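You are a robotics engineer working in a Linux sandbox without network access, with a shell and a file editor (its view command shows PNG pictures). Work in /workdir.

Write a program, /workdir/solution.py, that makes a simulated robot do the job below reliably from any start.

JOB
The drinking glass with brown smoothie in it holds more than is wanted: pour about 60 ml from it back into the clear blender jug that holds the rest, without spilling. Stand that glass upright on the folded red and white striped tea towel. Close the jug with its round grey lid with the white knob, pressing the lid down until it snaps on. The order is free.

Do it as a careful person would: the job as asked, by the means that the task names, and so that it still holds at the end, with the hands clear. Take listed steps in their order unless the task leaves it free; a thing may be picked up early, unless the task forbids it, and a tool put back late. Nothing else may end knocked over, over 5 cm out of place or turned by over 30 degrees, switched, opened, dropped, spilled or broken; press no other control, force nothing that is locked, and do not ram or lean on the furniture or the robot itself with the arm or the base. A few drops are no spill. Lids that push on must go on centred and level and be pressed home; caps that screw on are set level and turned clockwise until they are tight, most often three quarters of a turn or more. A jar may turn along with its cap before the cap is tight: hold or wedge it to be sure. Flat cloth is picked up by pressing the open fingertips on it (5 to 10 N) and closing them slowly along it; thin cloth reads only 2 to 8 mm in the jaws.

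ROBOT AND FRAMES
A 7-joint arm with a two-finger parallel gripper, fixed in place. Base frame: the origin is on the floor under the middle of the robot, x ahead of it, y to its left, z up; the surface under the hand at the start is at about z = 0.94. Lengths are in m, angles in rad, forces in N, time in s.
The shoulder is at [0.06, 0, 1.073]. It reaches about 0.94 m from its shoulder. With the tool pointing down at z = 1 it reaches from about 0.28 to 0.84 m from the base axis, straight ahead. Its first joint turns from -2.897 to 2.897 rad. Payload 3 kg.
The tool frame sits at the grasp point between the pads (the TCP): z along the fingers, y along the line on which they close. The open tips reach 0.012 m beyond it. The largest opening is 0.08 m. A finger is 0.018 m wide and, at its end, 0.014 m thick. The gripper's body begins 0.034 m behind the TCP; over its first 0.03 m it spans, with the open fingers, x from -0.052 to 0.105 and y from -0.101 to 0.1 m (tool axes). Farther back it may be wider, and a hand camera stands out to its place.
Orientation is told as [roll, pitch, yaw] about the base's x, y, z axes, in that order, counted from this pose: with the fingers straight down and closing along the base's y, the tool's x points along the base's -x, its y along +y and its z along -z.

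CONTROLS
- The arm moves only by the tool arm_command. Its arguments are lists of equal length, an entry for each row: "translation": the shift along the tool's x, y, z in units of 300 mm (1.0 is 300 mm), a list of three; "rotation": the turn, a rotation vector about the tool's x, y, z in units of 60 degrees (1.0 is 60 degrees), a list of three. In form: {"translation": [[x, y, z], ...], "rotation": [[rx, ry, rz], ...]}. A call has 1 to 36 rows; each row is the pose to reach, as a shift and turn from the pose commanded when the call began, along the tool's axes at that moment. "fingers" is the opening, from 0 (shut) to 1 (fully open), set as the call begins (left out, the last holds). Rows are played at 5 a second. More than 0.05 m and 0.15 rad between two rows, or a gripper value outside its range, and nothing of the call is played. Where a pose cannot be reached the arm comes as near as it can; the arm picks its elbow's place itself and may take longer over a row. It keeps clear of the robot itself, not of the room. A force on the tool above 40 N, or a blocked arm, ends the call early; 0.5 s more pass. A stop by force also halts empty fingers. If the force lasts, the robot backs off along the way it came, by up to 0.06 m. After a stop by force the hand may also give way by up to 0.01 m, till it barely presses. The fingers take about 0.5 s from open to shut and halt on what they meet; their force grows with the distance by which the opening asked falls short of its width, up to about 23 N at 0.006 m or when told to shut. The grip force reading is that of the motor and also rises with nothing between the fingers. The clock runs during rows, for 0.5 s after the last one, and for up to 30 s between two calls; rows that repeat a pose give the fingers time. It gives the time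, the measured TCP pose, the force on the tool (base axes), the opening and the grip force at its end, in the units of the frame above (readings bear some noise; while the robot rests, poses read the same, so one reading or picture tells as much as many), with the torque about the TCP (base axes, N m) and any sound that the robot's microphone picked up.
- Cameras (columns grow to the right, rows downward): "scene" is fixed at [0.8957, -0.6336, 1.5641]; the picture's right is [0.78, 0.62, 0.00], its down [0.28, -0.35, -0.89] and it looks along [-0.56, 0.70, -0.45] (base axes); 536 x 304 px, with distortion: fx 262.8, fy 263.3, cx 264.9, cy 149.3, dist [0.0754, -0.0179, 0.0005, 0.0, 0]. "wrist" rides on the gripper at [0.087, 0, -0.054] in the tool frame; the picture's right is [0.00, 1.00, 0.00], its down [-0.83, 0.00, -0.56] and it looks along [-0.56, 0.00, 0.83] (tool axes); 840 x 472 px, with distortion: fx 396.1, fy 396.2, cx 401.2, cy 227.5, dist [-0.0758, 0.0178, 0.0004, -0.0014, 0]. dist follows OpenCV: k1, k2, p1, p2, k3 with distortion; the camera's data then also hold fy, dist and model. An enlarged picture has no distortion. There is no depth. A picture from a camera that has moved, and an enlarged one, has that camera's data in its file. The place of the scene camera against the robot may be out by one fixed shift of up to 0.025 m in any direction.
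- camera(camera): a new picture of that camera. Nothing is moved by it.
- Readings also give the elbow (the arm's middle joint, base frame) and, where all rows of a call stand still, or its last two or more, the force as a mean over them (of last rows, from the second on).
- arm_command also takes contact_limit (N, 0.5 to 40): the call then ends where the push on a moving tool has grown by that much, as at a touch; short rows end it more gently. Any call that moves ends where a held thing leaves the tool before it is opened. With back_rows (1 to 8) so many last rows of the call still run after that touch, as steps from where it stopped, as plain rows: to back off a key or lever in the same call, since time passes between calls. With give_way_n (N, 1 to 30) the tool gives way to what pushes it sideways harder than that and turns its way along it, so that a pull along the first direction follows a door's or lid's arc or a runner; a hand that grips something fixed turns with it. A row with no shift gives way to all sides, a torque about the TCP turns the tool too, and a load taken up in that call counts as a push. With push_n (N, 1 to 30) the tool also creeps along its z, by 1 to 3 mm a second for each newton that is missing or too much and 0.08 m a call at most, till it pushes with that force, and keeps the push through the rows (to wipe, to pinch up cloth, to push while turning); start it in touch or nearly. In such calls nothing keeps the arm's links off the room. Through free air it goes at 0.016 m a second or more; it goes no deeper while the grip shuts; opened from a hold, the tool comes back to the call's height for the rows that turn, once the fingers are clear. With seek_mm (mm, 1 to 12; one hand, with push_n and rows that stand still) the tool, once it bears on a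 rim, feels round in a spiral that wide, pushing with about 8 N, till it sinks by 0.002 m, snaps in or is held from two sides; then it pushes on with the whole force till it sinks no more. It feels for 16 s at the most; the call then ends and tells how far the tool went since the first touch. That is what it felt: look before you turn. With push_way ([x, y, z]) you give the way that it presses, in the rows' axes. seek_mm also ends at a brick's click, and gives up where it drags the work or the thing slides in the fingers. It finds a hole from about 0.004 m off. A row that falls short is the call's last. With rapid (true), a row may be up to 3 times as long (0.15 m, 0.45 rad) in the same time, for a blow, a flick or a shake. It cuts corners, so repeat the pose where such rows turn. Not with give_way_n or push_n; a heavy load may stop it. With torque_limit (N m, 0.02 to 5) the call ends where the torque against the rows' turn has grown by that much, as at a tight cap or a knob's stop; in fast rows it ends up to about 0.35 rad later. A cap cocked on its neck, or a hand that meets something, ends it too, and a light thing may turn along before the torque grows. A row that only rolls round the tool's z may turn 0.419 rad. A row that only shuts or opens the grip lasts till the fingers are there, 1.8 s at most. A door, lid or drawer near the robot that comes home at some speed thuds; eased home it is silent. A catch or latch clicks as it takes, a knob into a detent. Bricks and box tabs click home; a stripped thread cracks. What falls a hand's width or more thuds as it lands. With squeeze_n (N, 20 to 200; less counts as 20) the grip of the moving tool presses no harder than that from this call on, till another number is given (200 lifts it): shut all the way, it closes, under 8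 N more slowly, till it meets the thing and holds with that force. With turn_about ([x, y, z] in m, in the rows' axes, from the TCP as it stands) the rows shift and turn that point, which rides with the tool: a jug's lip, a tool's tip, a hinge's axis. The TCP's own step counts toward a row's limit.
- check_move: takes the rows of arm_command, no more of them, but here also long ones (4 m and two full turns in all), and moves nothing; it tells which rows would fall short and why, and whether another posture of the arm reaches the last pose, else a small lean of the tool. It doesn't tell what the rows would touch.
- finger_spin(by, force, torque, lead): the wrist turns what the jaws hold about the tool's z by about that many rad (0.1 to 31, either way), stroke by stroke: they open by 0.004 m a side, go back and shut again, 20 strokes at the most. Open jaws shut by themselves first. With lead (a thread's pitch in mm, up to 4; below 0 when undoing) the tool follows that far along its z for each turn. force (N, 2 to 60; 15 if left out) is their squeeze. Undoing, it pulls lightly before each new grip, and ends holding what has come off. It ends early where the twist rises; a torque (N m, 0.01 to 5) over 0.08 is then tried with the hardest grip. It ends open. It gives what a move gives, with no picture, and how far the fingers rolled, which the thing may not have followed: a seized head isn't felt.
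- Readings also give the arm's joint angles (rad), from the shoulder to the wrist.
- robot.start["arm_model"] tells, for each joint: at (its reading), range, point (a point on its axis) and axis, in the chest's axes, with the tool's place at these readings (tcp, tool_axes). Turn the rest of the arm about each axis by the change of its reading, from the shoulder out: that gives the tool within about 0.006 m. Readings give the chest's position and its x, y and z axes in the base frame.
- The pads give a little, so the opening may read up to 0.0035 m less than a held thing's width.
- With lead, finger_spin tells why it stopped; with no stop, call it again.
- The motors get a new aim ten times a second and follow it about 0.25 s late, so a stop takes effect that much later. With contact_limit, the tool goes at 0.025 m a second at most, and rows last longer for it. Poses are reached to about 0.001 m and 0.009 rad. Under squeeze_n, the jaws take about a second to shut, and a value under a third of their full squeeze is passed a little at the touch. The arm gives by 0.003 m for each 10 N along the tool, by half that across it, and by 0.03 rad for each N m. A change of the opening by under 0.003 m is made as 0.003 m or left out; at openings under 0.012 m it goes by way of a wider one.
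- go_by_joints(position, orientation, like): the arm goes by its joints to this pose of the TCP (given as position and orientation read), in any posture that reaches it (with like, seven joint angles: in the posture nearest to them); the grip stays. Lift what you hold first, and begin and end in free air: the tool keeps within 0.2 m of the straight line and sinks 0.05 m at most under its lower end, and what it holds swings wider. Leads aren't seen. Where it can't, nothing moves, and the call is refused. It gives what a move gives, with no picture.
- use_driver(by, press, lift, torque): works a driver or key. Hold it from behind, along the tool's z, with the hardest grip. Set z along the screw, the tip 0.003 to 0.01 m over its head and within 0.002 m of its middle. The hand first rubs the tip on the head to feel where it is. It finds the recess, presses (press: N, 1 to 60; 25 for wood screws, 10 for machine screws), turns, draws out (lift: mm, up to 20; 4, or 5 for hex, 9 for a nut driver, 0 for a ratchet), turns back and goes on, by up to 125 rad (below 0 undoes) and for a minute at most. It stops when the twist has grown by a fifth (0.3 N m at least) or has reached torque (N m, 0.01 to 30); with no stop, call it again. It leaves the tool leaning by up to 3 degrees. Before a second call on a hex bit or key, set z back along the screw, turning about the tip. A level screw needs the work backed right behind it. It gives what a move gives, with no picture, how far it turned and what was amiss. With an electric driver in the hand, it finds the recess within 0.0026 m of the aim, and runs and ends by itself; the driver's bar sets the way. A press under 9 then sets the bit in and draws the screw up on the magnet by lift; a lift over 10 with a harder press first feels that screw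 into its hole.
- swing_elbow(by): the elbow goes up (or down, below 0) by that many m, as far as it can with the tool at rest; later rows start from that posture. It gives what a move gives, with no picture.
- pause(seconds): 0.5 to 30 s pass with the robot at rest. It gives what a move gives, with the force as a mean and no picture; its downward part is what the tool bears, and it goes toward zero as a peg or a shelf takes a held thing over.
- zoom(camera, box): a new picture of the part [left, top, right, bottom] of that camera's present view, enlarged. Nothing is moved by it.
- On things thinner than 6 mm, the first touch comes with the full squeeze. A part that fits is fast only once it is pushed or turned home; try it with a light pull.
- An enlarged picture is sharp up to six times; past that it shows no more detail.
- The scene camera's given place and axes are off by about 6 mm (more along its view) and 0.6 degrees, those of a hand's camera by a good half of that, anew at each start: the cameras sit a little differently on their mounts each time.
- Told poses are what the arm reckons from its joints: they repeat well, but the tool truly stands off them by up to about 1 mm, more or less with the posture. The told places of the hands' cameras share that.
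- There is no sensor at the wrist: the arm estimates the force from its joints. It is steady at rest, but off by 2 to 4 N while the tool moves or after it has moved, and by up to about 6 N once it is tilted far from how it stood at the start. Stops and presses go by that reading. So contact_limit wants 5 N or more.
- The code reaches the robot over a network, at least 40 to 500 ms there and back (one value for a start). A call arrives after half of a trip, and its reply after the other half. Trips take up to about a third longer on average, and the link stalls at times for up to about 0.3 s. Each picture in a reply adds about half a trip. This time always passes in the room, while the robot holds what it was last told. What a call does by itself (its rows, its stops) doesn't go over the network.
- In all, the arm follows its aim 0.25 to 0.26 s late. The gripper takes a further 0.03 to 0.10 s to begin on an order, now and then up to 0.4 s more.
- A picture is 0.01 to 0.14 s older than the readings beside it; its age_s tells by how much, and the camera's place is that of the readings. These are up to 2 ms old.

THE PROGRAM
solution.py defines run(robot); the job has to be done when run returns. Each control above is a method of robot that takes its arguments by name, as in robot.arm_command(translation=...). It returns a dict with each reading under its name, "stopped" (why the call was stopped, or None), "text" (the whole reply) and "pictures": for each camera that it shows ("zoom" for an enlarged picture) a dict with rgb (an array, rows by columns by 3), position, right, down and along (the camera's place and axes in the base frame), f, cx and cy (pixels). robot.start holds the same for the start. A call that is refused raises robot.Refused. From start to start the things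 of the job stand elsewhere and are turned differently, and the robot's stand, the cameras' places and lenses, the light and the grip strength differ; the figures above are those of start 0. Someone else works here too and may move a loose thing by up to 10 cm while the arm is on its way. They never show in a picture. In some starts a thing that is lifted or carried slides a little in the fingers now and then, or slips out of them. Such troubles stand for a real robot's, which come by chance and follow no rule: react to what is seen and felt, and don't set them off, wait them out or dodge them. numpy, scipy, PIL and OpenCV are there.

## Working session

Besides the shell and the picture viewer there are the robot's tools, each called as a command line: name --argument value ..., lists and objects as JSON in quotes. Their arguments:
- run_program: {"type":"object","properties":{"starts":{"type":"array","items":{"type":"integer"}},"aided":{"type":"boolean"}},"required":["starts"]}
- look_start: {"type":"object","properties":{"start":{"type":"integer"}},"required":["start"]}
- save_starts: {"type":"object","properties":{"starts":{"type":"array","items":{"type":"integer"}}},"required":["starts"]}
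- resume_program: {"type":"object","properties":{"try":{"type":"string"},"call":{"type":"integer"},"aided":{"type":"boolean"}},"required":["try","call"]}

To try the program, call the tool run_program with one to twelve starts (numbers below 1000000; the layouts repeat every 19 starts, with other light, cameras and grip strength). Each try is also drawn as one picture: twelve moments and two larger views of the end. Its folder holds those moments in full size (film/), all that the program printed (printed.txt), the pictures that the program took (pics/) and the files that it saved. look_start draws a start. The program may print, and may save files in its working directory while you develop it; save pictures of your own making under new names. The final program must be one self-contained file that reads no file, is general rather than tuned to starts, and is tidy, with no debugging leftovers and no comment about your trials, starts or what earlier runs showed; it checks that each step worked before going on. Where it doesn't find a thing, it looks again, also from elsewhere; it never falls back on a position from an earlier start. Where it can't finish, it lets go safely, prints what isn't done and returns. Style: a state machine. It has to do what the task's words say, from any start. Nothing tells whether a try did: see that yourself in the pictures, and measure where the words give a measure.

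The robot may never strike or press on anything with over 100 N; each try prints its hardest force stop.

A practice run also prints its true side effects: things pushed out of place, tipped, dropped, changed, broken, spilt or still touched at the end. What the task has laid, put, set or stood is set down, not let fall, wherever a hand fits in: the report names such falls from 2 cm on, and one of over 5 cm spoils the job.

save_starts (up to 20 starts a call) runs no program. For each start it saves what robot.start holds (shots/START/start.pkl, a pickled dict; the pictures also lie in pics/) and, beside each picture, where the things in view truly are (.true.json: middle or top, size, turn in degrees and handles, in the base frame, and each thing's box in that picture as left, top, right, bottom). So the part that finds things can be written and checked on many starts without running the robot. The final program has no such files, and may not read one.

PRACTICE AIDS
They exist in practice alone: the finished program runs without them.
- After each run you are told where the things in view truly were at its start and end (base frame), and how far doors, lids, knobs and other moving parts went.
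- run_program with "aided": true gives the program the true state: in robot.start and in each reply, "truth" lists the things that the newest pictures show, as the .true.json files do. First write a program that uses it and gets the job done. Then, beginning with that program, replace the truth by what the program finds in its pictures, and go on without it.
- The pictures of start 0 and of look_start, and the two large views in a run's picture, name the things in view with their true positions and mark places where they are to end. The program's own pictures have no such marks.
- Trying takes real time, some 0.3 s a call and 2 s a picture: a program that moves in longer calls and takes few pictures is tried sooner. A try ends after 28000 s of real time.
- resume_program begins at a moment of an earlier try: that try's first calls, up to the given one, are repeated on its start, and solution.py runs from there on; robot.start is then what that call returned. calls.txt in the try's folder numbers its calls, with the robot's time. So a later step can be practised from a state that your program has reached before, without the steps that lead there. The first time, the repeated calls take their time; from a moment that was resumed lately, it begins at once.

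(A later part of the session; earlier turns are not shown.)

View /workdir/pics/wr0.png

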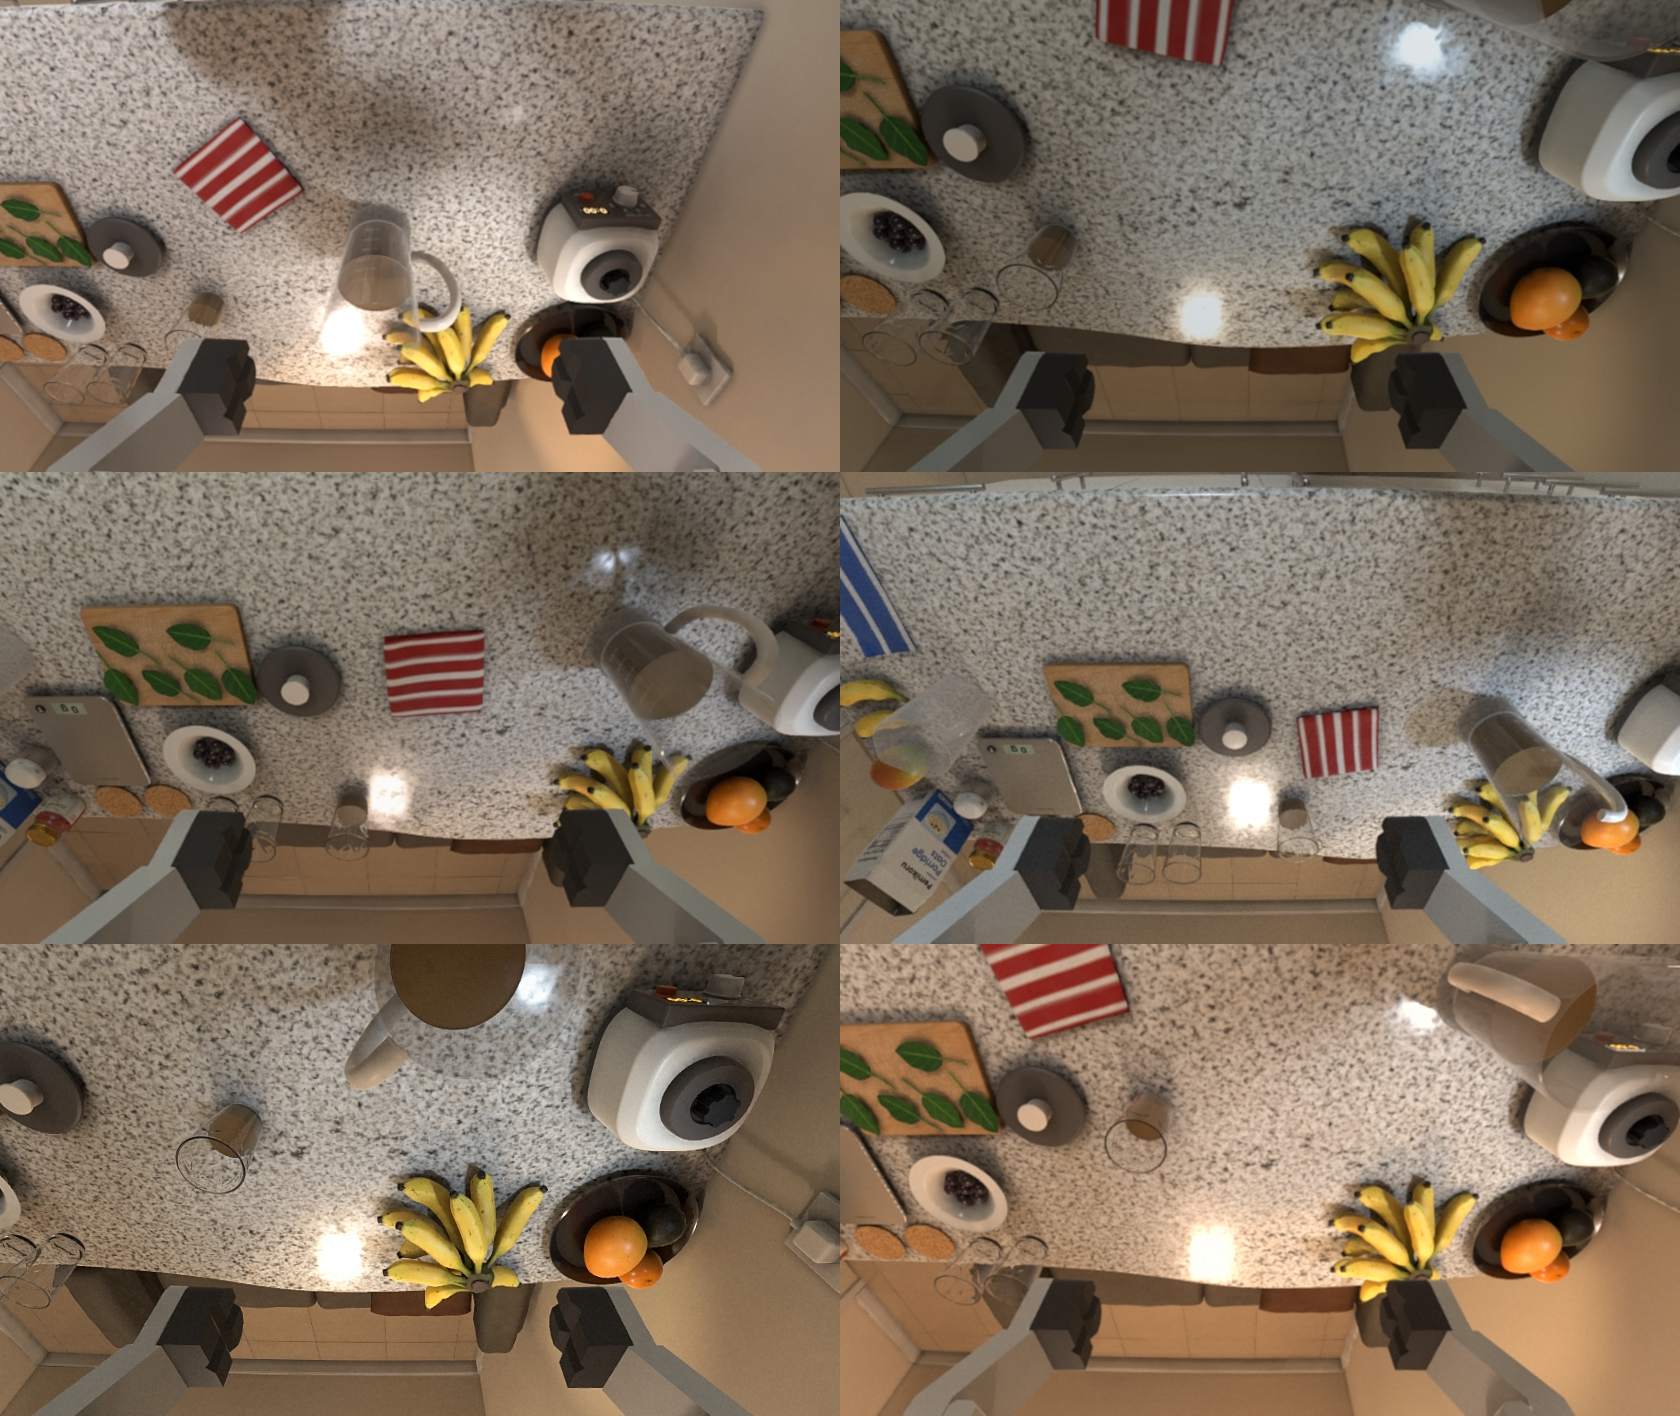

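View /workdir/pics/sc.png

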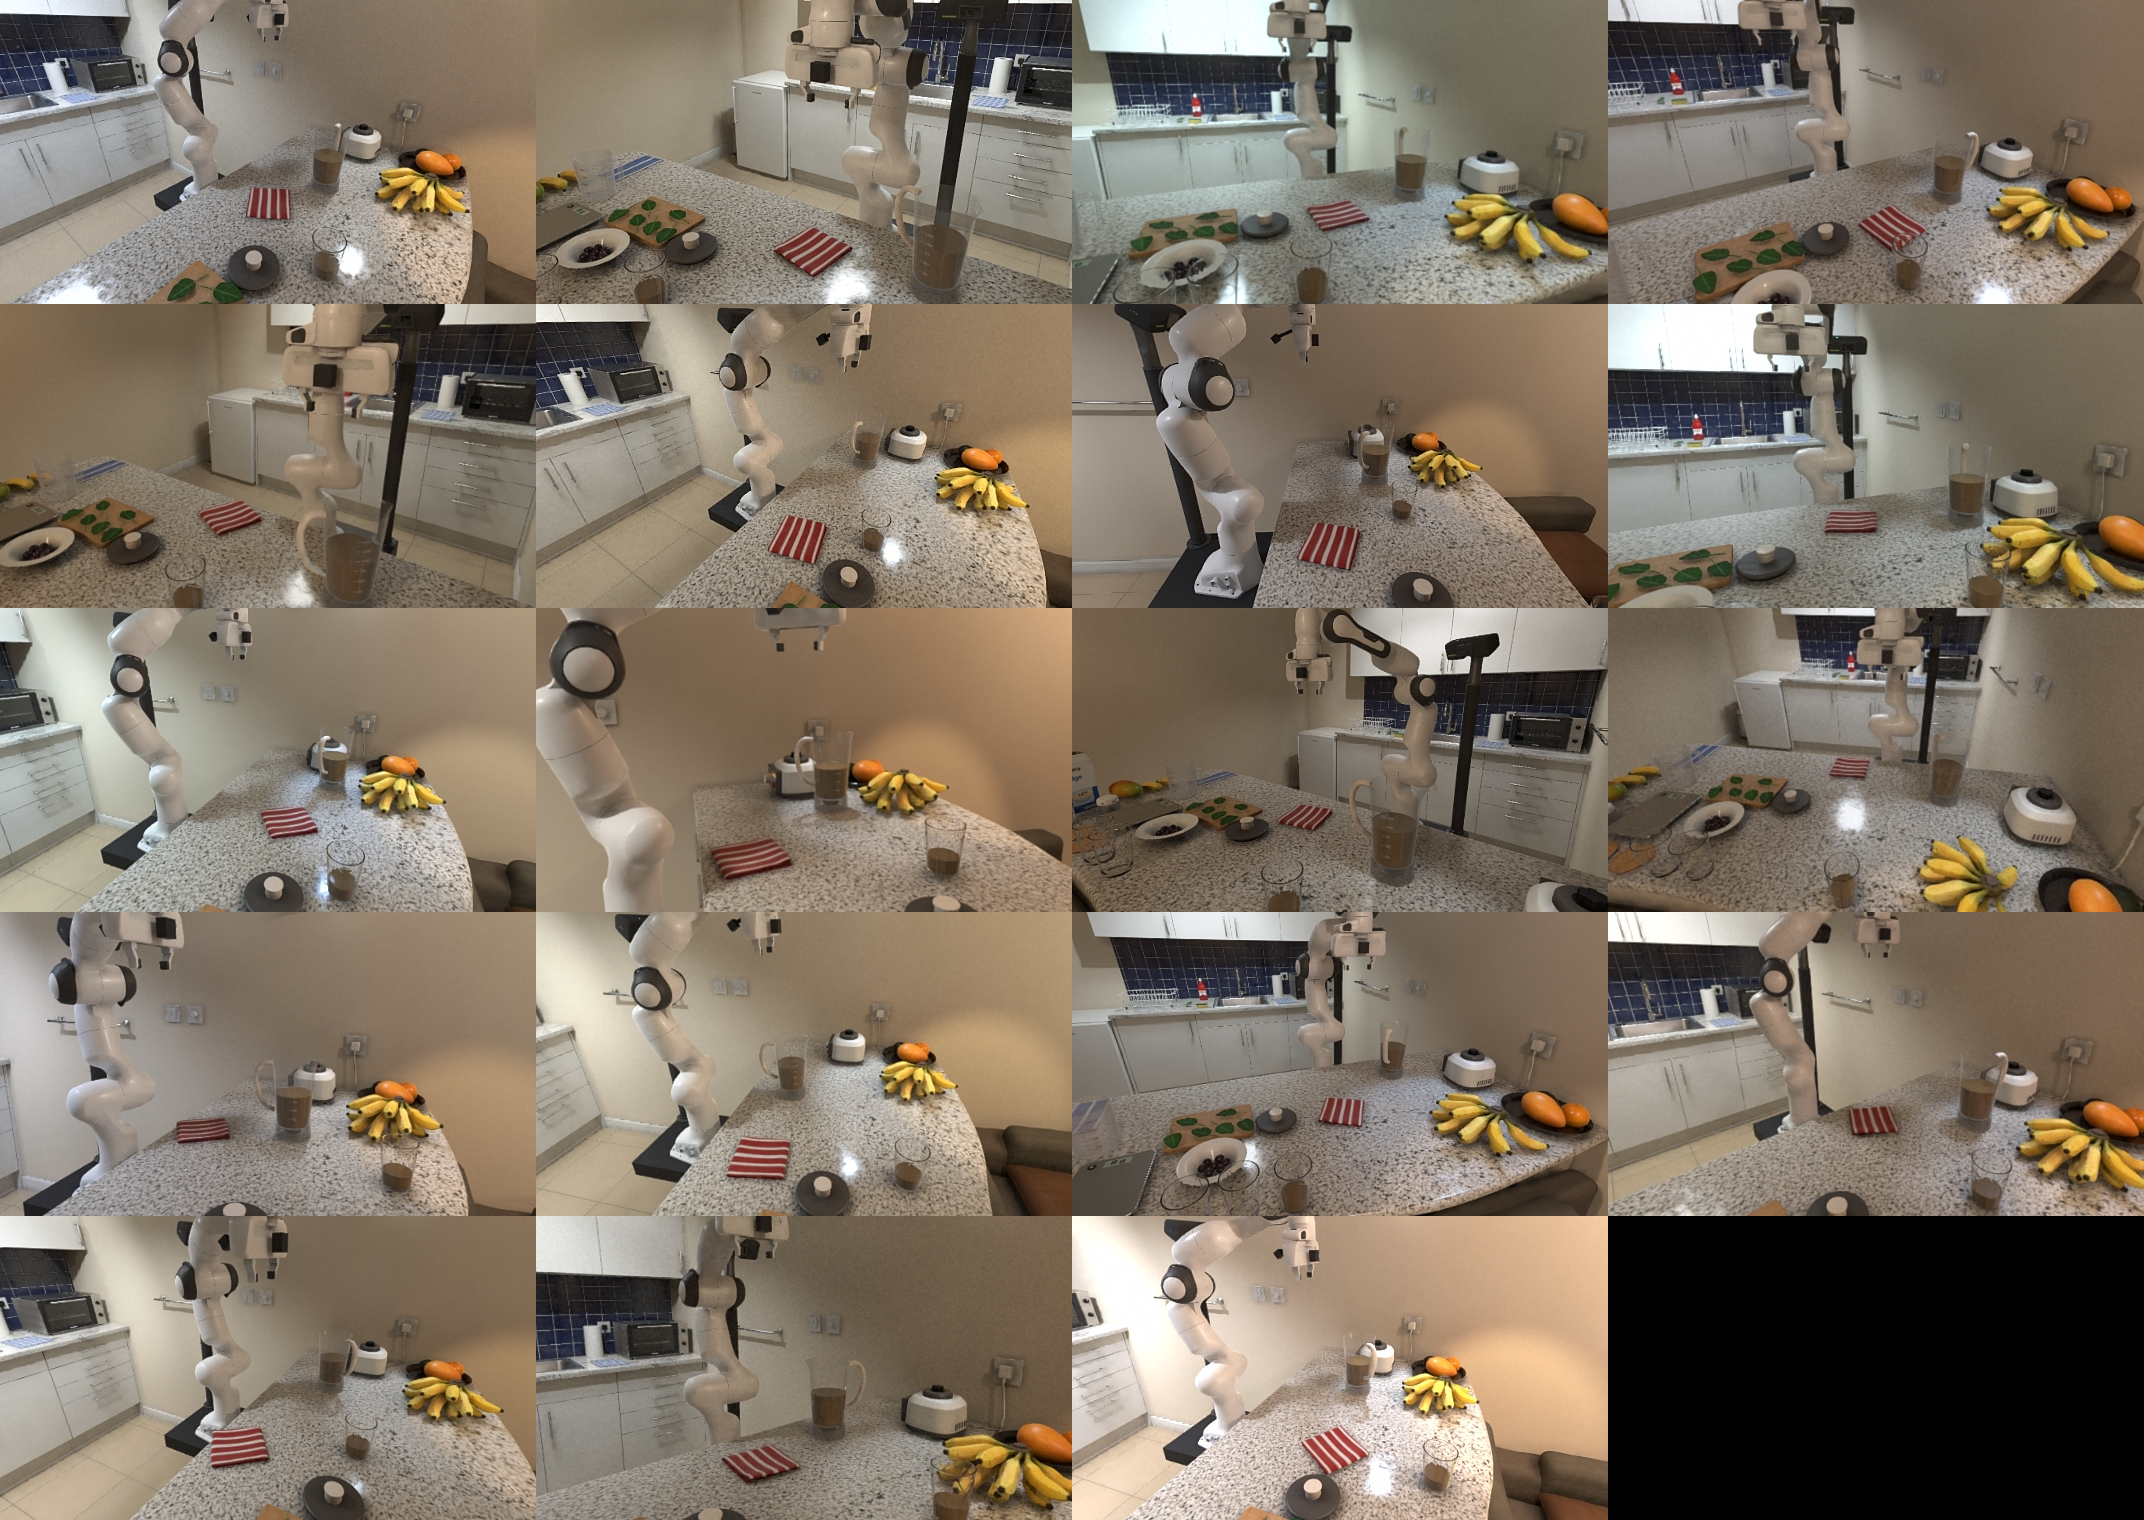

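View /workdir/pics/wr1.png

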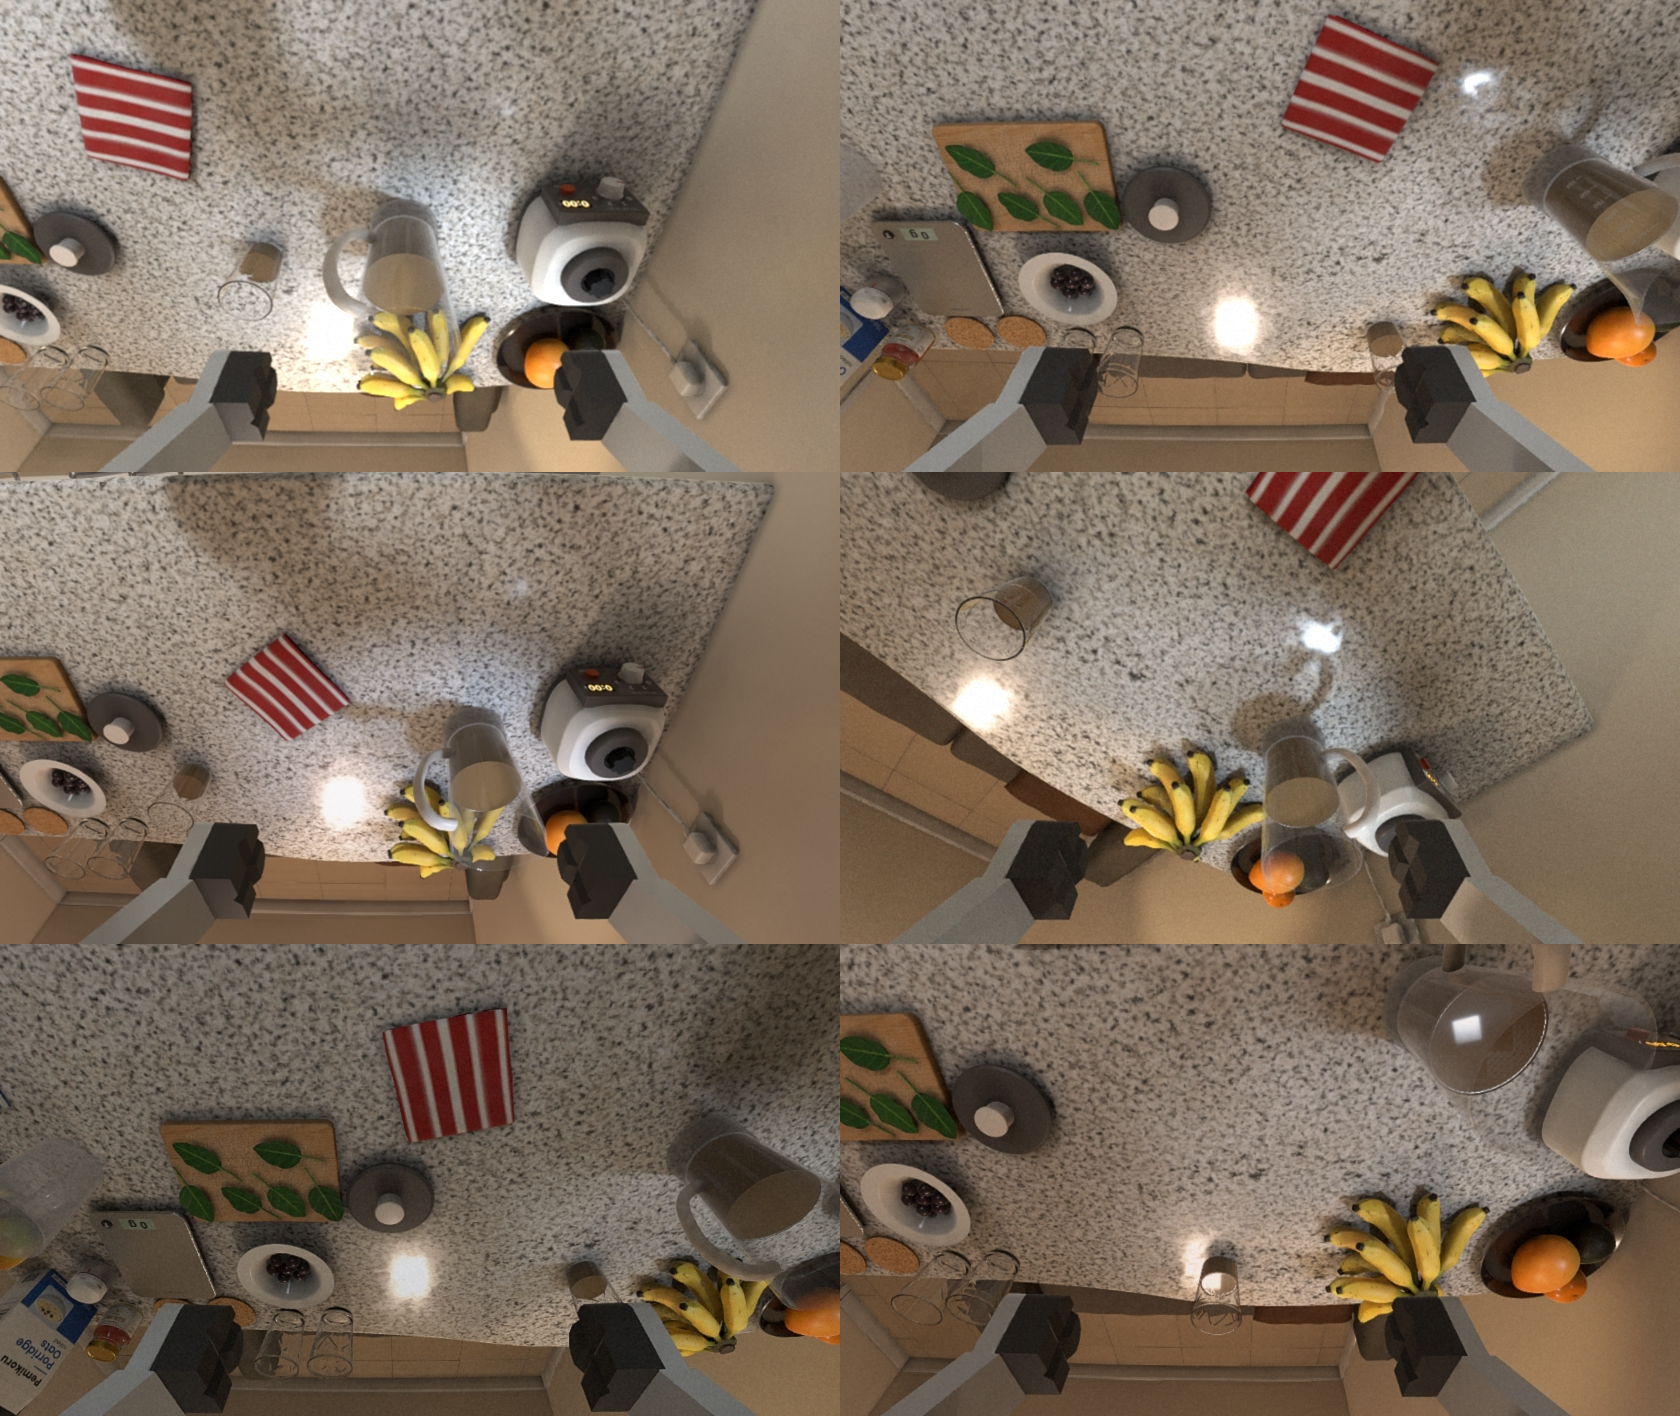

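View /workdir/pics/wr2.png

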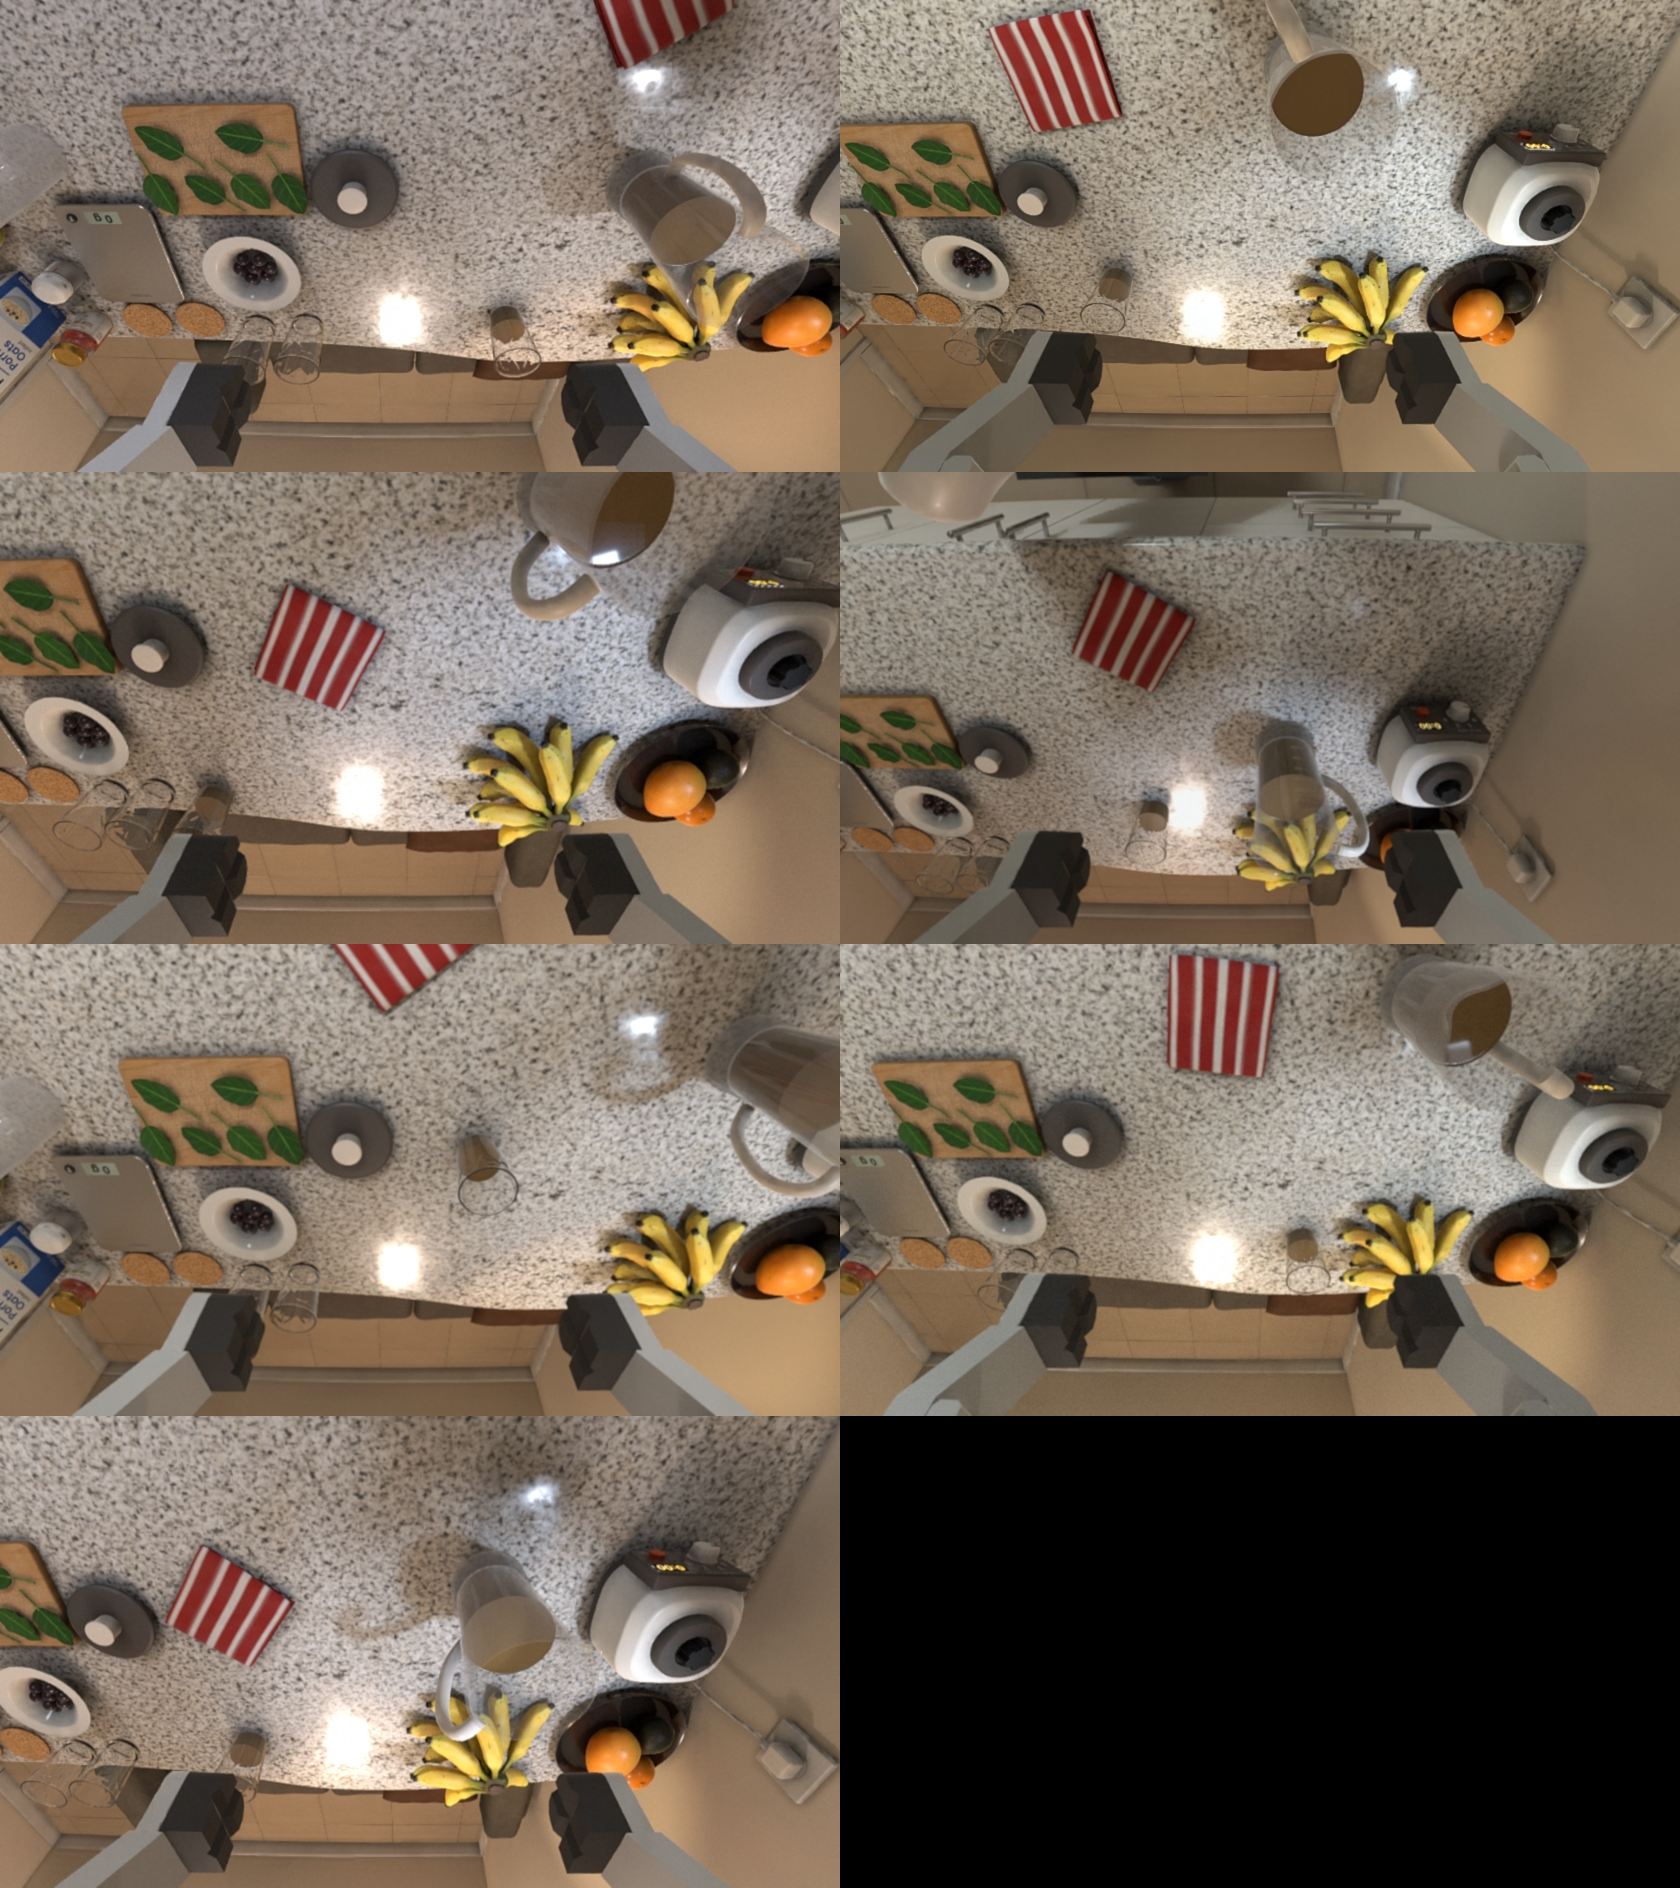

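```bash
mkdir -p /workdir/dev && cd /workdir && cat > dev/base.py <<'EOF'
import numpy as np, cv2, pickle, time, os, sys
from scipy.spatial.transform import Rotation as Rot
R0 = np.diag([-1.0, 1.0, -1.0])
def R_of(rpy): return Rot.from_euler('xyz', rpy).as_matrix() @ R0
def rpy_of(R): return Rot.from_matrix(R @ R0).as_euler('xyz')
def tool_R(yaw, dip, camera_up=False):
    """z points along heading yaw, dip below the horizontal"""
    z = np.array([np.cos(yaw)*np.cos(dip), np.sin(yaw)*np.cos(dip), -np.sin(dip)])
    y = np.array([-np.sin(yaw), np.cos(yaw), 0.0])
    if camera_up: y = -y
    return np.column_stack([np.cross(y, z), y, z])
CAM = np.array([0.087, 0, -0.054]); ALONG = np.array([-0.5592, 0, 0.829])
class Arm:
    def __init__(s, robot):
        s.r = robot; s.last = robot.start
        s.p = np.array(robot.start['position']); s.R = R_of(robot.start['orientation'])
        s.n = 0
    def keep(s, rep, tag):
        d = dict(rep); pickle.dump(d, open(f'{s.n:03d}_{tag}.pkl', 'wb')); s.n += 1
    def move(s, p, R=None, step=0.04, astep=0.13, hold=0, **kw):
        R = s.R if R is None else R
        p = np.array(p, float)
        rv = Rot.from_matrix(s.R.T @ R).as_rotvec(); d = p - s.p
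        n = max(1, int(np.ceil(max(np.linalg.norm(d)/step, np.linalg.norm(rv)/astep))))
        poses = [(s.p + d*k/n, s.R @ Rot.from_rotvec(rv*k/n).as_matrix()) for k in range(1, n+1)]
        poses += [poses[-1]]*hold
        return s.play(poses, **kw)
    def play(s, poses, **kw):
        for i in range(0, len(poses), 36):
            ch = poses[i:i+36]
            T = [(s.R.T @ (q - s.p) / 0.3).tolist() for q, _ in ch]
            W = [(Rot.from_matrix(s.R.T @ Q).as_rotvec() / (np.pi/3)).tolist() for _, Q in ch]
            rep = s.r.arm_command(translation=T, rotation=W, **kw)
            s.last = rep
            s.p, s.R = ch[-1]
            err = np.linalg.norm(np.array(rep['position']) - s.p)
            aerr = Rot.from_matrix(R_of(rep['orientation']).T @ s.R).magnitude()
            print(f"t={rep['t']} pos={rep['position']} err={err*1000:.1f}mm {aerr:.4f} F={rep['force']} gap={rep['finger_gap']} q={rep['joint angles']} stop={rep['stopped']}")
            if rep['stopped'] or err > 0.005:
                print(rep['text'])
                s.sync(rep); break
        return rep
    def sync(s, rep):
        s.last = rep; s.p = np.array(rep['position']); s.R = R_of(rep['orientation'])
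    def joints(s, p, R, like=None):
        kw = {} if like is None else dict(like=[float(v) for v in like])
        rep = s.r.go_by_joints(position=[float(v) for v in p], orientation=[float(v) for v in rpy_of(R)], **kw)
        print('go_by_joints', rep['text'])
        s.sync(rep); return rep
    def look_from(s, cam_pos, R):
        return s.move(np.array(cam_pos) - R @ CAM, R, hold=2)
def truth(robot):
    t = robot.start['truth']
    print(t)
    return t
EOF
cat > dev/ex1.py <<'EOF'
def run(robot):
    print(os.getcwd(), sys.version, os.path.exists('/workdir/dev/base.py'))
    print(robot.start.keys()); truth(robot)
    a = Arm(robot)
    g = np.array([0.592, -0.1, 0.94]); j = np.array([0.399, 0.342, 0.94])
    rep = a.move(a.p + [0,0,0.02]); print(rep['text']); print(rep.keys(), rep['pictures'].keys())
    # glass from the robot's side, camera looking 56 deg down
    R = tool_R(0, np.pi/2)
    rep = a.look_from(g + [0,0,0.06] - 0.27 * (R @ ALONG), R); a.keep(rep, 'g1')
    rep = robot.zoom(camera='wrist', box=[300, 130, 500, 330]); a.keep(rep, 'g1z'); print(rep['text'])
    R = tool_R(0, np.radians(65))
    rep = a.look_from(g + [0,0,0.06] - 0.27 * (R @ ALONG), R); a.keep(rep, 'g2')
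    rep = robot.zoom(camera='wrist', box=[300, 130, 500, 330]); a.keep(rep, 'g2z')
    R = tool_R(0, np.radians(124))
    a.move([0.5,-0.1,1.3], R)
    rep = a.look_from(g + [0,0,0.06] - 0.27 * (R @ ALONG), R); a.keep(rep, 'g3')
    rep = robot.zoom(camera='wrist', box=[300, 130, 500, 330]); a.keep(rep, 'g3z')
    l = np.array([0.56, -0.29, 0.94])
    rep = a.look_from(l + [0,0,0.03] - 0.27 * (R @ ALONG), R); a.keep(rep, 'l1')
    R = tool_R(0, np.radians(65))
    a.move([0.4,-0.29,1.25], R)
    rep = a.look_from(l + [0,0,0.03] - 0.27 * (R @ ALONG), R); a.keep(rep, 'l2')
    rep = robot.zoom(camera='wrist', box=[250, 130, 550, 330]); a.keep(rep, 'l2z')
    a.move([0.4,-0.2,1.4], tool_R(0, np.pi/2))
    R = tool_R(0.7, np.radians(124))
    rep = a.look_from(j + [0,0,0.245] - 0.22 * (R @ ALONG), R); a.keep(rep, 'j1')
    R = tool_R(0.7, np.radians(90))
    rep = a.look_from(j + [0,0,0.2] - 0.3 * (R @ ALONG), R); a.keep(rep, 'j2')
    R = tool_R(1.5, np.radians(70))
    rep = a.look_from(j + [0,0,0.16] - 0.36 * (R @ ALONG), R); a.keep(rep, 'j3')
    rep = robot.zoom(camera='wrist', box=[200, 50, 600, 400]); a.keep(rep, 'j3z')
    rep = robot.camera(camera='scene'); print(rep['text'])
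    rep = robot.check_move(translation=[[0,0,3.0]], rotation=[[0,0,0]]); print(rep)
EOF
cat dev/base.py dev/ex1.py > solution.py
```

```text
(no output)
```

run_program --starts '[5]' --aided true

```text
start 5: the program ran to its end; ended at 30 s after 19 calls; force stops 0; side effects: none; picture: runs/002_start5/film.png
truly, at the start (base frame, m): patterned glass middle [0.592, -0.1, 0.997], turned 174.0 degrees; blender jug middle [0.399, 0.342, 1.063], turned 70.0 degrees; folded tea towel middle [0.383, -0.203, 0.948], turned -167.0 degrees
truly, at the end (base frame, m): patterned glass middle [0.592, -0.1, 0.997], turned 174.0 degrees; blender jug middle [0.399, 0.342, 1.063], turned 70.0 degrees; folded tea towel middle [0.383, -0.203, 0.948], turned -167.0 degrees
truly, parts that move: drive coupling turns from 0 (shut) to 360 (open) degrees: 0 at the start, 0 to 0 on the way, 0 at the end; pulse button slides from 0 (shut) to 4 (open) mm: -0 at the start, -0 to -0 on the way, -0 at the end; blender speed dial turns from 0 (shut) to 135 (open) degrees: 0 at the start, 0 to 0 on the way, 0 at the end
0.703, -0.244] stop=None
t=8.7 pos=[0.4996, -0.1001, 1.3] err=0.4mm 0.0062 F=[-1.7, 0.3, -0.7] gap=0.0801 q=[-0.075, 0.136, -0.103, 1.269, -0.113, 2.313, -0.234] stop=None
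t=10.8 pos=[0.6327, -0.1001, 1.176] err=1.4mm 0.0025 F=[-2.7, 0.2, 0.2] gap=0.0801 q=[-0.084, 0.593, -0.093, 0.916, -0.059, 2.22, -0.195] stop=None
t=13.3 pos=[0.6009, -0.2903, 1.1466] err=1.1mm 0.0037 F=[-2.9, 1.1, -0.5] gap=0.0801 q=[-0.304, 0.672, -0.176, 0.881, -0.176, 2.126, -0.522] stop=None
t=15.6 pos=[0.3992, -0.2902, 1.2497] err=0.9mm 0.0037 F=[0.5, 0.8, 0.3] gap=0.0801 q=[-0.4, -0.583, -0.326, 2.264, 0.115, 1.098, -0.74] stop=None
t=17.5 pos=[0.4293, -0.29, 1.0969] err=0.9mm 0.0013 F=[1.2, -0.7, 0.0] gap=0.0801 q=[-0.333, -0.438, -0.382, 2.539, 0.19, 0.686, -0.838] stop=None
t=20.1 pos=[0.399, -0.2004, 1.3998] err=1.1mm 0.0054 F=[0.4, 0.3, -0.3] gap=0.0801 q=[-0.356, -0.346, -0.126, 1.567, -0.044, 1.915, -0.487] stop=None
t=24.0 pos=[0.429, 0.355, 1.3135] err=14.3mm 0.0242 F=[-1.1, 0.6, -1.3] gap=0.0801 q=[0.546, 0.672, 0.597, 0.433, -0.253, 2.658, 0.262] stop=None
t: 24.0
position: [0.429, 0.355, 1.3135]
orientation: [-0.003, 0.579, 0.679]
force: [-1.1, 0.6, -1.3]
ft_torque: [0.13, 0.08, -0.03]
finger_gap: 0.0801
grasp_force: 0.0
joint angles: [0.546, 0.672, 0.597, 0.433, -0.253, 2.658, 0.262]
elbow: [0.2501, 0.17, 1.2782]
out of reach, approached as far as the arm can: row 15 (row 15: the arm is stretched; short by 0.015 m and 0.017 rad)
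joints allow a turn about the tool's z of: [1.92, -4.014]
chest position: [-0.0001, 0.0001, 1.0729]
chest axes: [[1.0, 0.0001, 0.0], [-0.0001, 1.0, -0.0001], [0.0, 0.0001, 1.0]]
t=26.4 pos=[0.338, 0.2892, 1.3344] err=1.1mm 0.0035 F=[-0.4, 1.0, -1.3] gap=0.0801 q=[0.117, -0.487, 0.471, 1.808, 0.216, 1.768, -0.115] stop=None
t=28.9 pos=[0.3862, 0.1512, 1.2902] err=0.9mm 0.0043 F=[-2.5, 0.3, 0.6] gap=0.0801 q=[0.314, -0.684, -0.04, 2.197, 0.3, 1.503, -1.218] stop=None
taken
{'stopped': None, 'text': 'every row is in reach', 'every row is in reach': '', 'truth': [{'name': 'patterned glass', 'centre': [0.592, -0.1, 0.997], 'size': [0.084, 0.083, 0.114], 'yaw': 174.0, 'tilt': 0, 'foot_top_z': [0.94, 1.054]}, {'name': 'blender jug', 'centre': [0.399, 0.342, 1.063], 'size': [0.205, 0.132, 0.245], 'yaw': 70.0, 'tilt': 0, 'foot_top_z': [0.94, 1.185], 'handles': [[0.369, 0.257, 1.117]]}, {'name': 'folded tea towel', 'centre': [0.383, -0.203, 0.948], 'size': [0.158, 0.164, 0.017], 'yaw': -167.0, 'tilt': 0, 'foot_top_z': [0.939, 0.957]}], 'pictures': {}}
```

```bash
cd /workdir; ls runs runs/002_start5 runs/002_start5/* | head -100; head -c 3500 runs/002_start5/printed.txt; cat runs/002_start5/calls.txt | cut -c1-200
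```

```text
runs/002_start5/000_g1.pkl
runs/002_start5/001_g1z.pkl
runs/002_start5/002_g2.pkl
runs/002_start5/003_g2z.pkl
runs/002_start5/004_g3.pkl
runs/002_start5/005_g3z.pkl
runs/002_start5/006_l1.pkl
runs/002_start5/007_l2.pkl
runs/002_start5/008_l2z.pkl
runs/002_start5/009_j1.pkl
runs/002_start5/010_j2.pkl
runs/002_start5/011_j3.pkl
runs/002_start5/012_j3z.pkl
runs/002_start5/calls.txt
runs/002_start5/film.png
runs/002_start5/printed.txt
runs/002_start5/solution.py

runs:
002_start5

runs/002_start5:
000_g1.pkl
001_g1z.pkl
002_g2.pkl
003_g2z.pkl
004_g3.pkl
005_g3z.pkl
006_l1.pkl
007_l2.pkl
008_l2z.pkl
009_j1.pkl
010_j2.pkl
011_j3.pkl
012_j3z.pkl
calls.txt
film
film.png
pics
printed.txt
solution.py

runs/002_start5/film:
00_0s.png
01_6s.png
02_6s.png
03_11s.png
04_17s.png
05_17s.png
06_24s.png
07_24s.png
08_29s.png
09_29s.png
10_29s.png
11_30s.png

runs/002_start5/pics:
000_scene.json
000_scene.png
000_wrist.json
000_wrist.png
003_zoom.json
003_zoom.png
006_zoom.json
006_zoom.png
009_zoom.json
009_zoom.png
015_zoom.json
015_zoom.png
021_zoom.json
021_zoom.png
023_scene.json
023_scene.png
/workdir/runs/002_start5 3.13.15 (main, Aug  5 2026, 12:25:43) [GCC 15.3.0] True
dict_keys(['stopped', 'text', 't', 'position', 'orientation', 'force', 'ft_torque', 'finger_gap', 'grasp_force', 'joint angles', 'elbow', 'chest position', 'chest axes', 'truth', 'pictures', 'arm_model'])
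[{'name': 'patterned glass', 'centre': [0.592, -0.1, 0.997], 'size': [0.084, 0.083, 0.114], 'yaw': 174.0, 'tilt': 0, 'foot_top_z': [0.94, 1.054]}, {'name': 'blender jug', 'centre': [0.399, 0.342, 1.063], 'size': [0.205, 0.132, 0.245], 'yaw': 70.0, 'tilt': 0, 'foot_top_z': [0.94, 1.185], 'handles': [[0.369, 0.257, 1.117]]}, {'name': 'folded tea towel', 'centre': [0.383, -0.203, 0.948], 'size': [0.158, 0.164, 0.017], 'yaw': -167.0, 'tilt': 0, 'foot_top_z': [0.939, 0.957]}]
t=0.8 pos=[0.4076, 0.0433, 1.4715] err=1.0mm 0.0022 F=[-0.4, -0.9, -2.0] gap=0.0801 q=[0.017, -0.302, 0.072, 1.293, 0.024, 2.147, 0.099] stop=None
t: 0.8
position: [0.4076, 0.0433, 1.4715]
orientation: [0.0, -0.003, -0.002]
force: [-0.4, -0.9, -2.0]
ft_torque: [0.22, 0.14, -0.14]
finger_gap: 0.0801
grasp_force: 0.0
joint angles: [0.017, -0.302, 0.072, 1.293, 0.024, 2.147, 0.099]
elbow: [0.045, 0.0061, 1.3989]
joints allow a turn about the tool's z of: [2.094, -3.84]
chest position: [-0.0002, -0.0001, 1.0729]
chest axes: [[1.0, 0.0, 0.0], [0.0, 1.0, 0.0], [0.0, 0.0, 1.0]]
dict_keys(['stopped', 'text', 't', 'position', 'orientation', 'force', 'ft_torque', 'finger_gap', 'grasp_force', 'joint angles', 'elbow', "joints allow a turn about the tool's z of", 'chest position', 'chest axes', 'truth', 'pictures']) dict_keys([])
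t=3.7 pos=[0.5273, -0.1001, 1.1693] err=0.9mm 0.0000 F=[-1.0, 0.4, 0.2] gap=0.0801 q=[-0.065, -0.265, -0.131, 2.103, -0.035, 1.3, -0.182] stop=None
2.35 times; it has an f, cx and cy of its own
t=6.0 pos=[0.4614, -0.0996, 1.1265] err=1.0mm 0.0025 F=[0.7, -1.3, 0.6] gap=0.0801 q=[-0.086, -0.686, -0.182, 2.693, -0.01, 0.703, -0.244] stop=None
t=8.7 pos=[0.4996, -0.1001, 1.3] err=0.4mm 0.0062 F=[-1.7, 0.3, -0.7] gap=0.0801 q=[-0.075, 0.136, -0.103, 1.269, -0.113, 2.313, -0.234] stop=None
t=10.8 pos=[0.6327, -0.1001, 1.176] err=1.4mm 0.0025 F=[-2.7, 0.2, 0.2] gap=0.0801 q=[-0.084, 0.593, -0.093, 0.916, -0.059, 2.22, -0.195] stop=None
t=13.3 pos=[0.6009, -0.2903, 1.1466] err=1.1mm 0.0037 F=[-2.9, 1.1, -0.5] gap=0.0801 q=[-0.304, 0.672, -0.176, 0.881, -0.176, 2.126, -0.522] stop=None
t=15.6 pos=[0.3992, -0.2902, 1.2497] err=0.9mm 0.0037 F=[0.5, 0.8, 0.3] gap=0.0801 q=[-0.4, -0.583, -0.326, 2.264, 0.115, 1.098, -0.74] stop=None
t=17.5 pos=[0.4293, -0.29, 1.0969] err=0.9mm 0.0013 F=[1.2, -0.7, 0.0] gap=0.0801 q=[-0.333, -0.438, -0.382, 2.539, 0.19, 0.686, -0.838] stop=None
t=20.1 pos=[0.399, -0.2004, 1.3998] err=1.1mm 0.0054 F=[0.4, 0.3, -0.3] gap=0.0801 q=[-0.356, -0.346, -0.126, 1.567, -0.044, 1.915, -0.487] stop=None
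t=24.0 pos=[0.429, 0.355, 1.3135] err=14.3mm 0.0242 F=[-1.1, 0.6, -1.3] gap=0.0801 q=[0.546, 0.672, 0.597, 0.433, -0.253, 2.658, 0.262] stop=None
t: 24.0
position: [0.429, 0.355, 1.3135]
orientation: [-0.003, 0.579, 0.679]
force: [-1.1, 0.6, -1.3]
ft_torque: [0.13, 0.08, -0.03]
finger_gap: 0.0801
grasp_force: 0.0
joint angles: [0.546, 0.672, 0.597, 0.433, -0.253, 2.658, 0.262]
elbow: [0.2501, 0.17, 1.2782]
out of reach, approached as far as the arm can: row 15 (row 15: the arm is stretched; short by 0.015 m and 0.017 rad)
joints allow a turn about the tool's z of: [1.92, -4.014]
chest position: [-0.0001, 0.0001, 1.0729]
chest axes: [[1.0, 0.0001, 0.0], [-0.0001, 1.0, -1 0.8 s arm_command
2 3.7 s arm_command
3 3.9 s zoom
4 6.0 s arm_command
5 6.2 s zoom
6 8.7 s arm_command
7 10.8 s arm_command
8 11.1 s zoom
9 13.3 s arm_command
10 15.6 s arm_command
11 17.5 s arm_command
12 17.6 s zoom
13 20.1 s arm_command
14 24.0 s arm_command
15 26.4 s arm_command
16 28.9 s arm_command
17 29.1 s zoom
18 29.4 s camera
19 29.7 s check_move
```

```bash
cd /workdir; cat runs/002_start5/pics/003_zoom.json; echo; cat > dev/mont.py <<'EOF'
import sys
from PIL import Image
def mont(files, out, cols=2, scale=1.0):
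    ims=[Image.open(f).convert('RGB') if isinstance(f,str) else Image.fromarray(f) for f in files]
    if scale!=1: ims=[im.resize((int(im.width*scale),int(im.height*scale)), Image.LANCZOS) for im in ims]
    w=max(i.width for i in ims); h=max(i.height for i in ims)
    W=Image.new('RGB',(w*cols,h*((len(ims)+cols-1)//cols)))
    for i,im in enumerate(ims): W.paste(im,((i%cols)*w,(i//cols)*h))
    W.save(out)
if __name__=='__main__':
    mont(sys.argv[4:], sys.argv[1], int(sys.argv[2]), float(sys.argv[3]))
EOF
python3 dev/mont.py pics/a.png 3 1 runs/002_start5/pics/*zoom.png; python3 -c "
from PIL import Image;import glob
for f in sorted(glob.glob('runs/002_start5/pics/*zoom.png')): print(f, Image.open(f).size)"
```

```text
{"position": [0.4399, -0.0998, 1.2227], "right": [0.0006, 1.0, 0.0003], "down": [0.827, -0.0007, 0.5622], "along": [0.5622, -0.0001, -0.827], "f": 930.7, "cx": 422.4, "cy": 231.2, "age_s": 0.124}
runs/002_start5/pics/003_zoom.png (840, 475)
runs/002_start5/pics/006_zoom.png (840, 475)
runs/002_start5/pics/009_zoom.png (840, 475)
runs/002_start5/pics/015_zoom.png (840, 475)
runs/002_start5/pics/021_zoom.png (840, 475)
```

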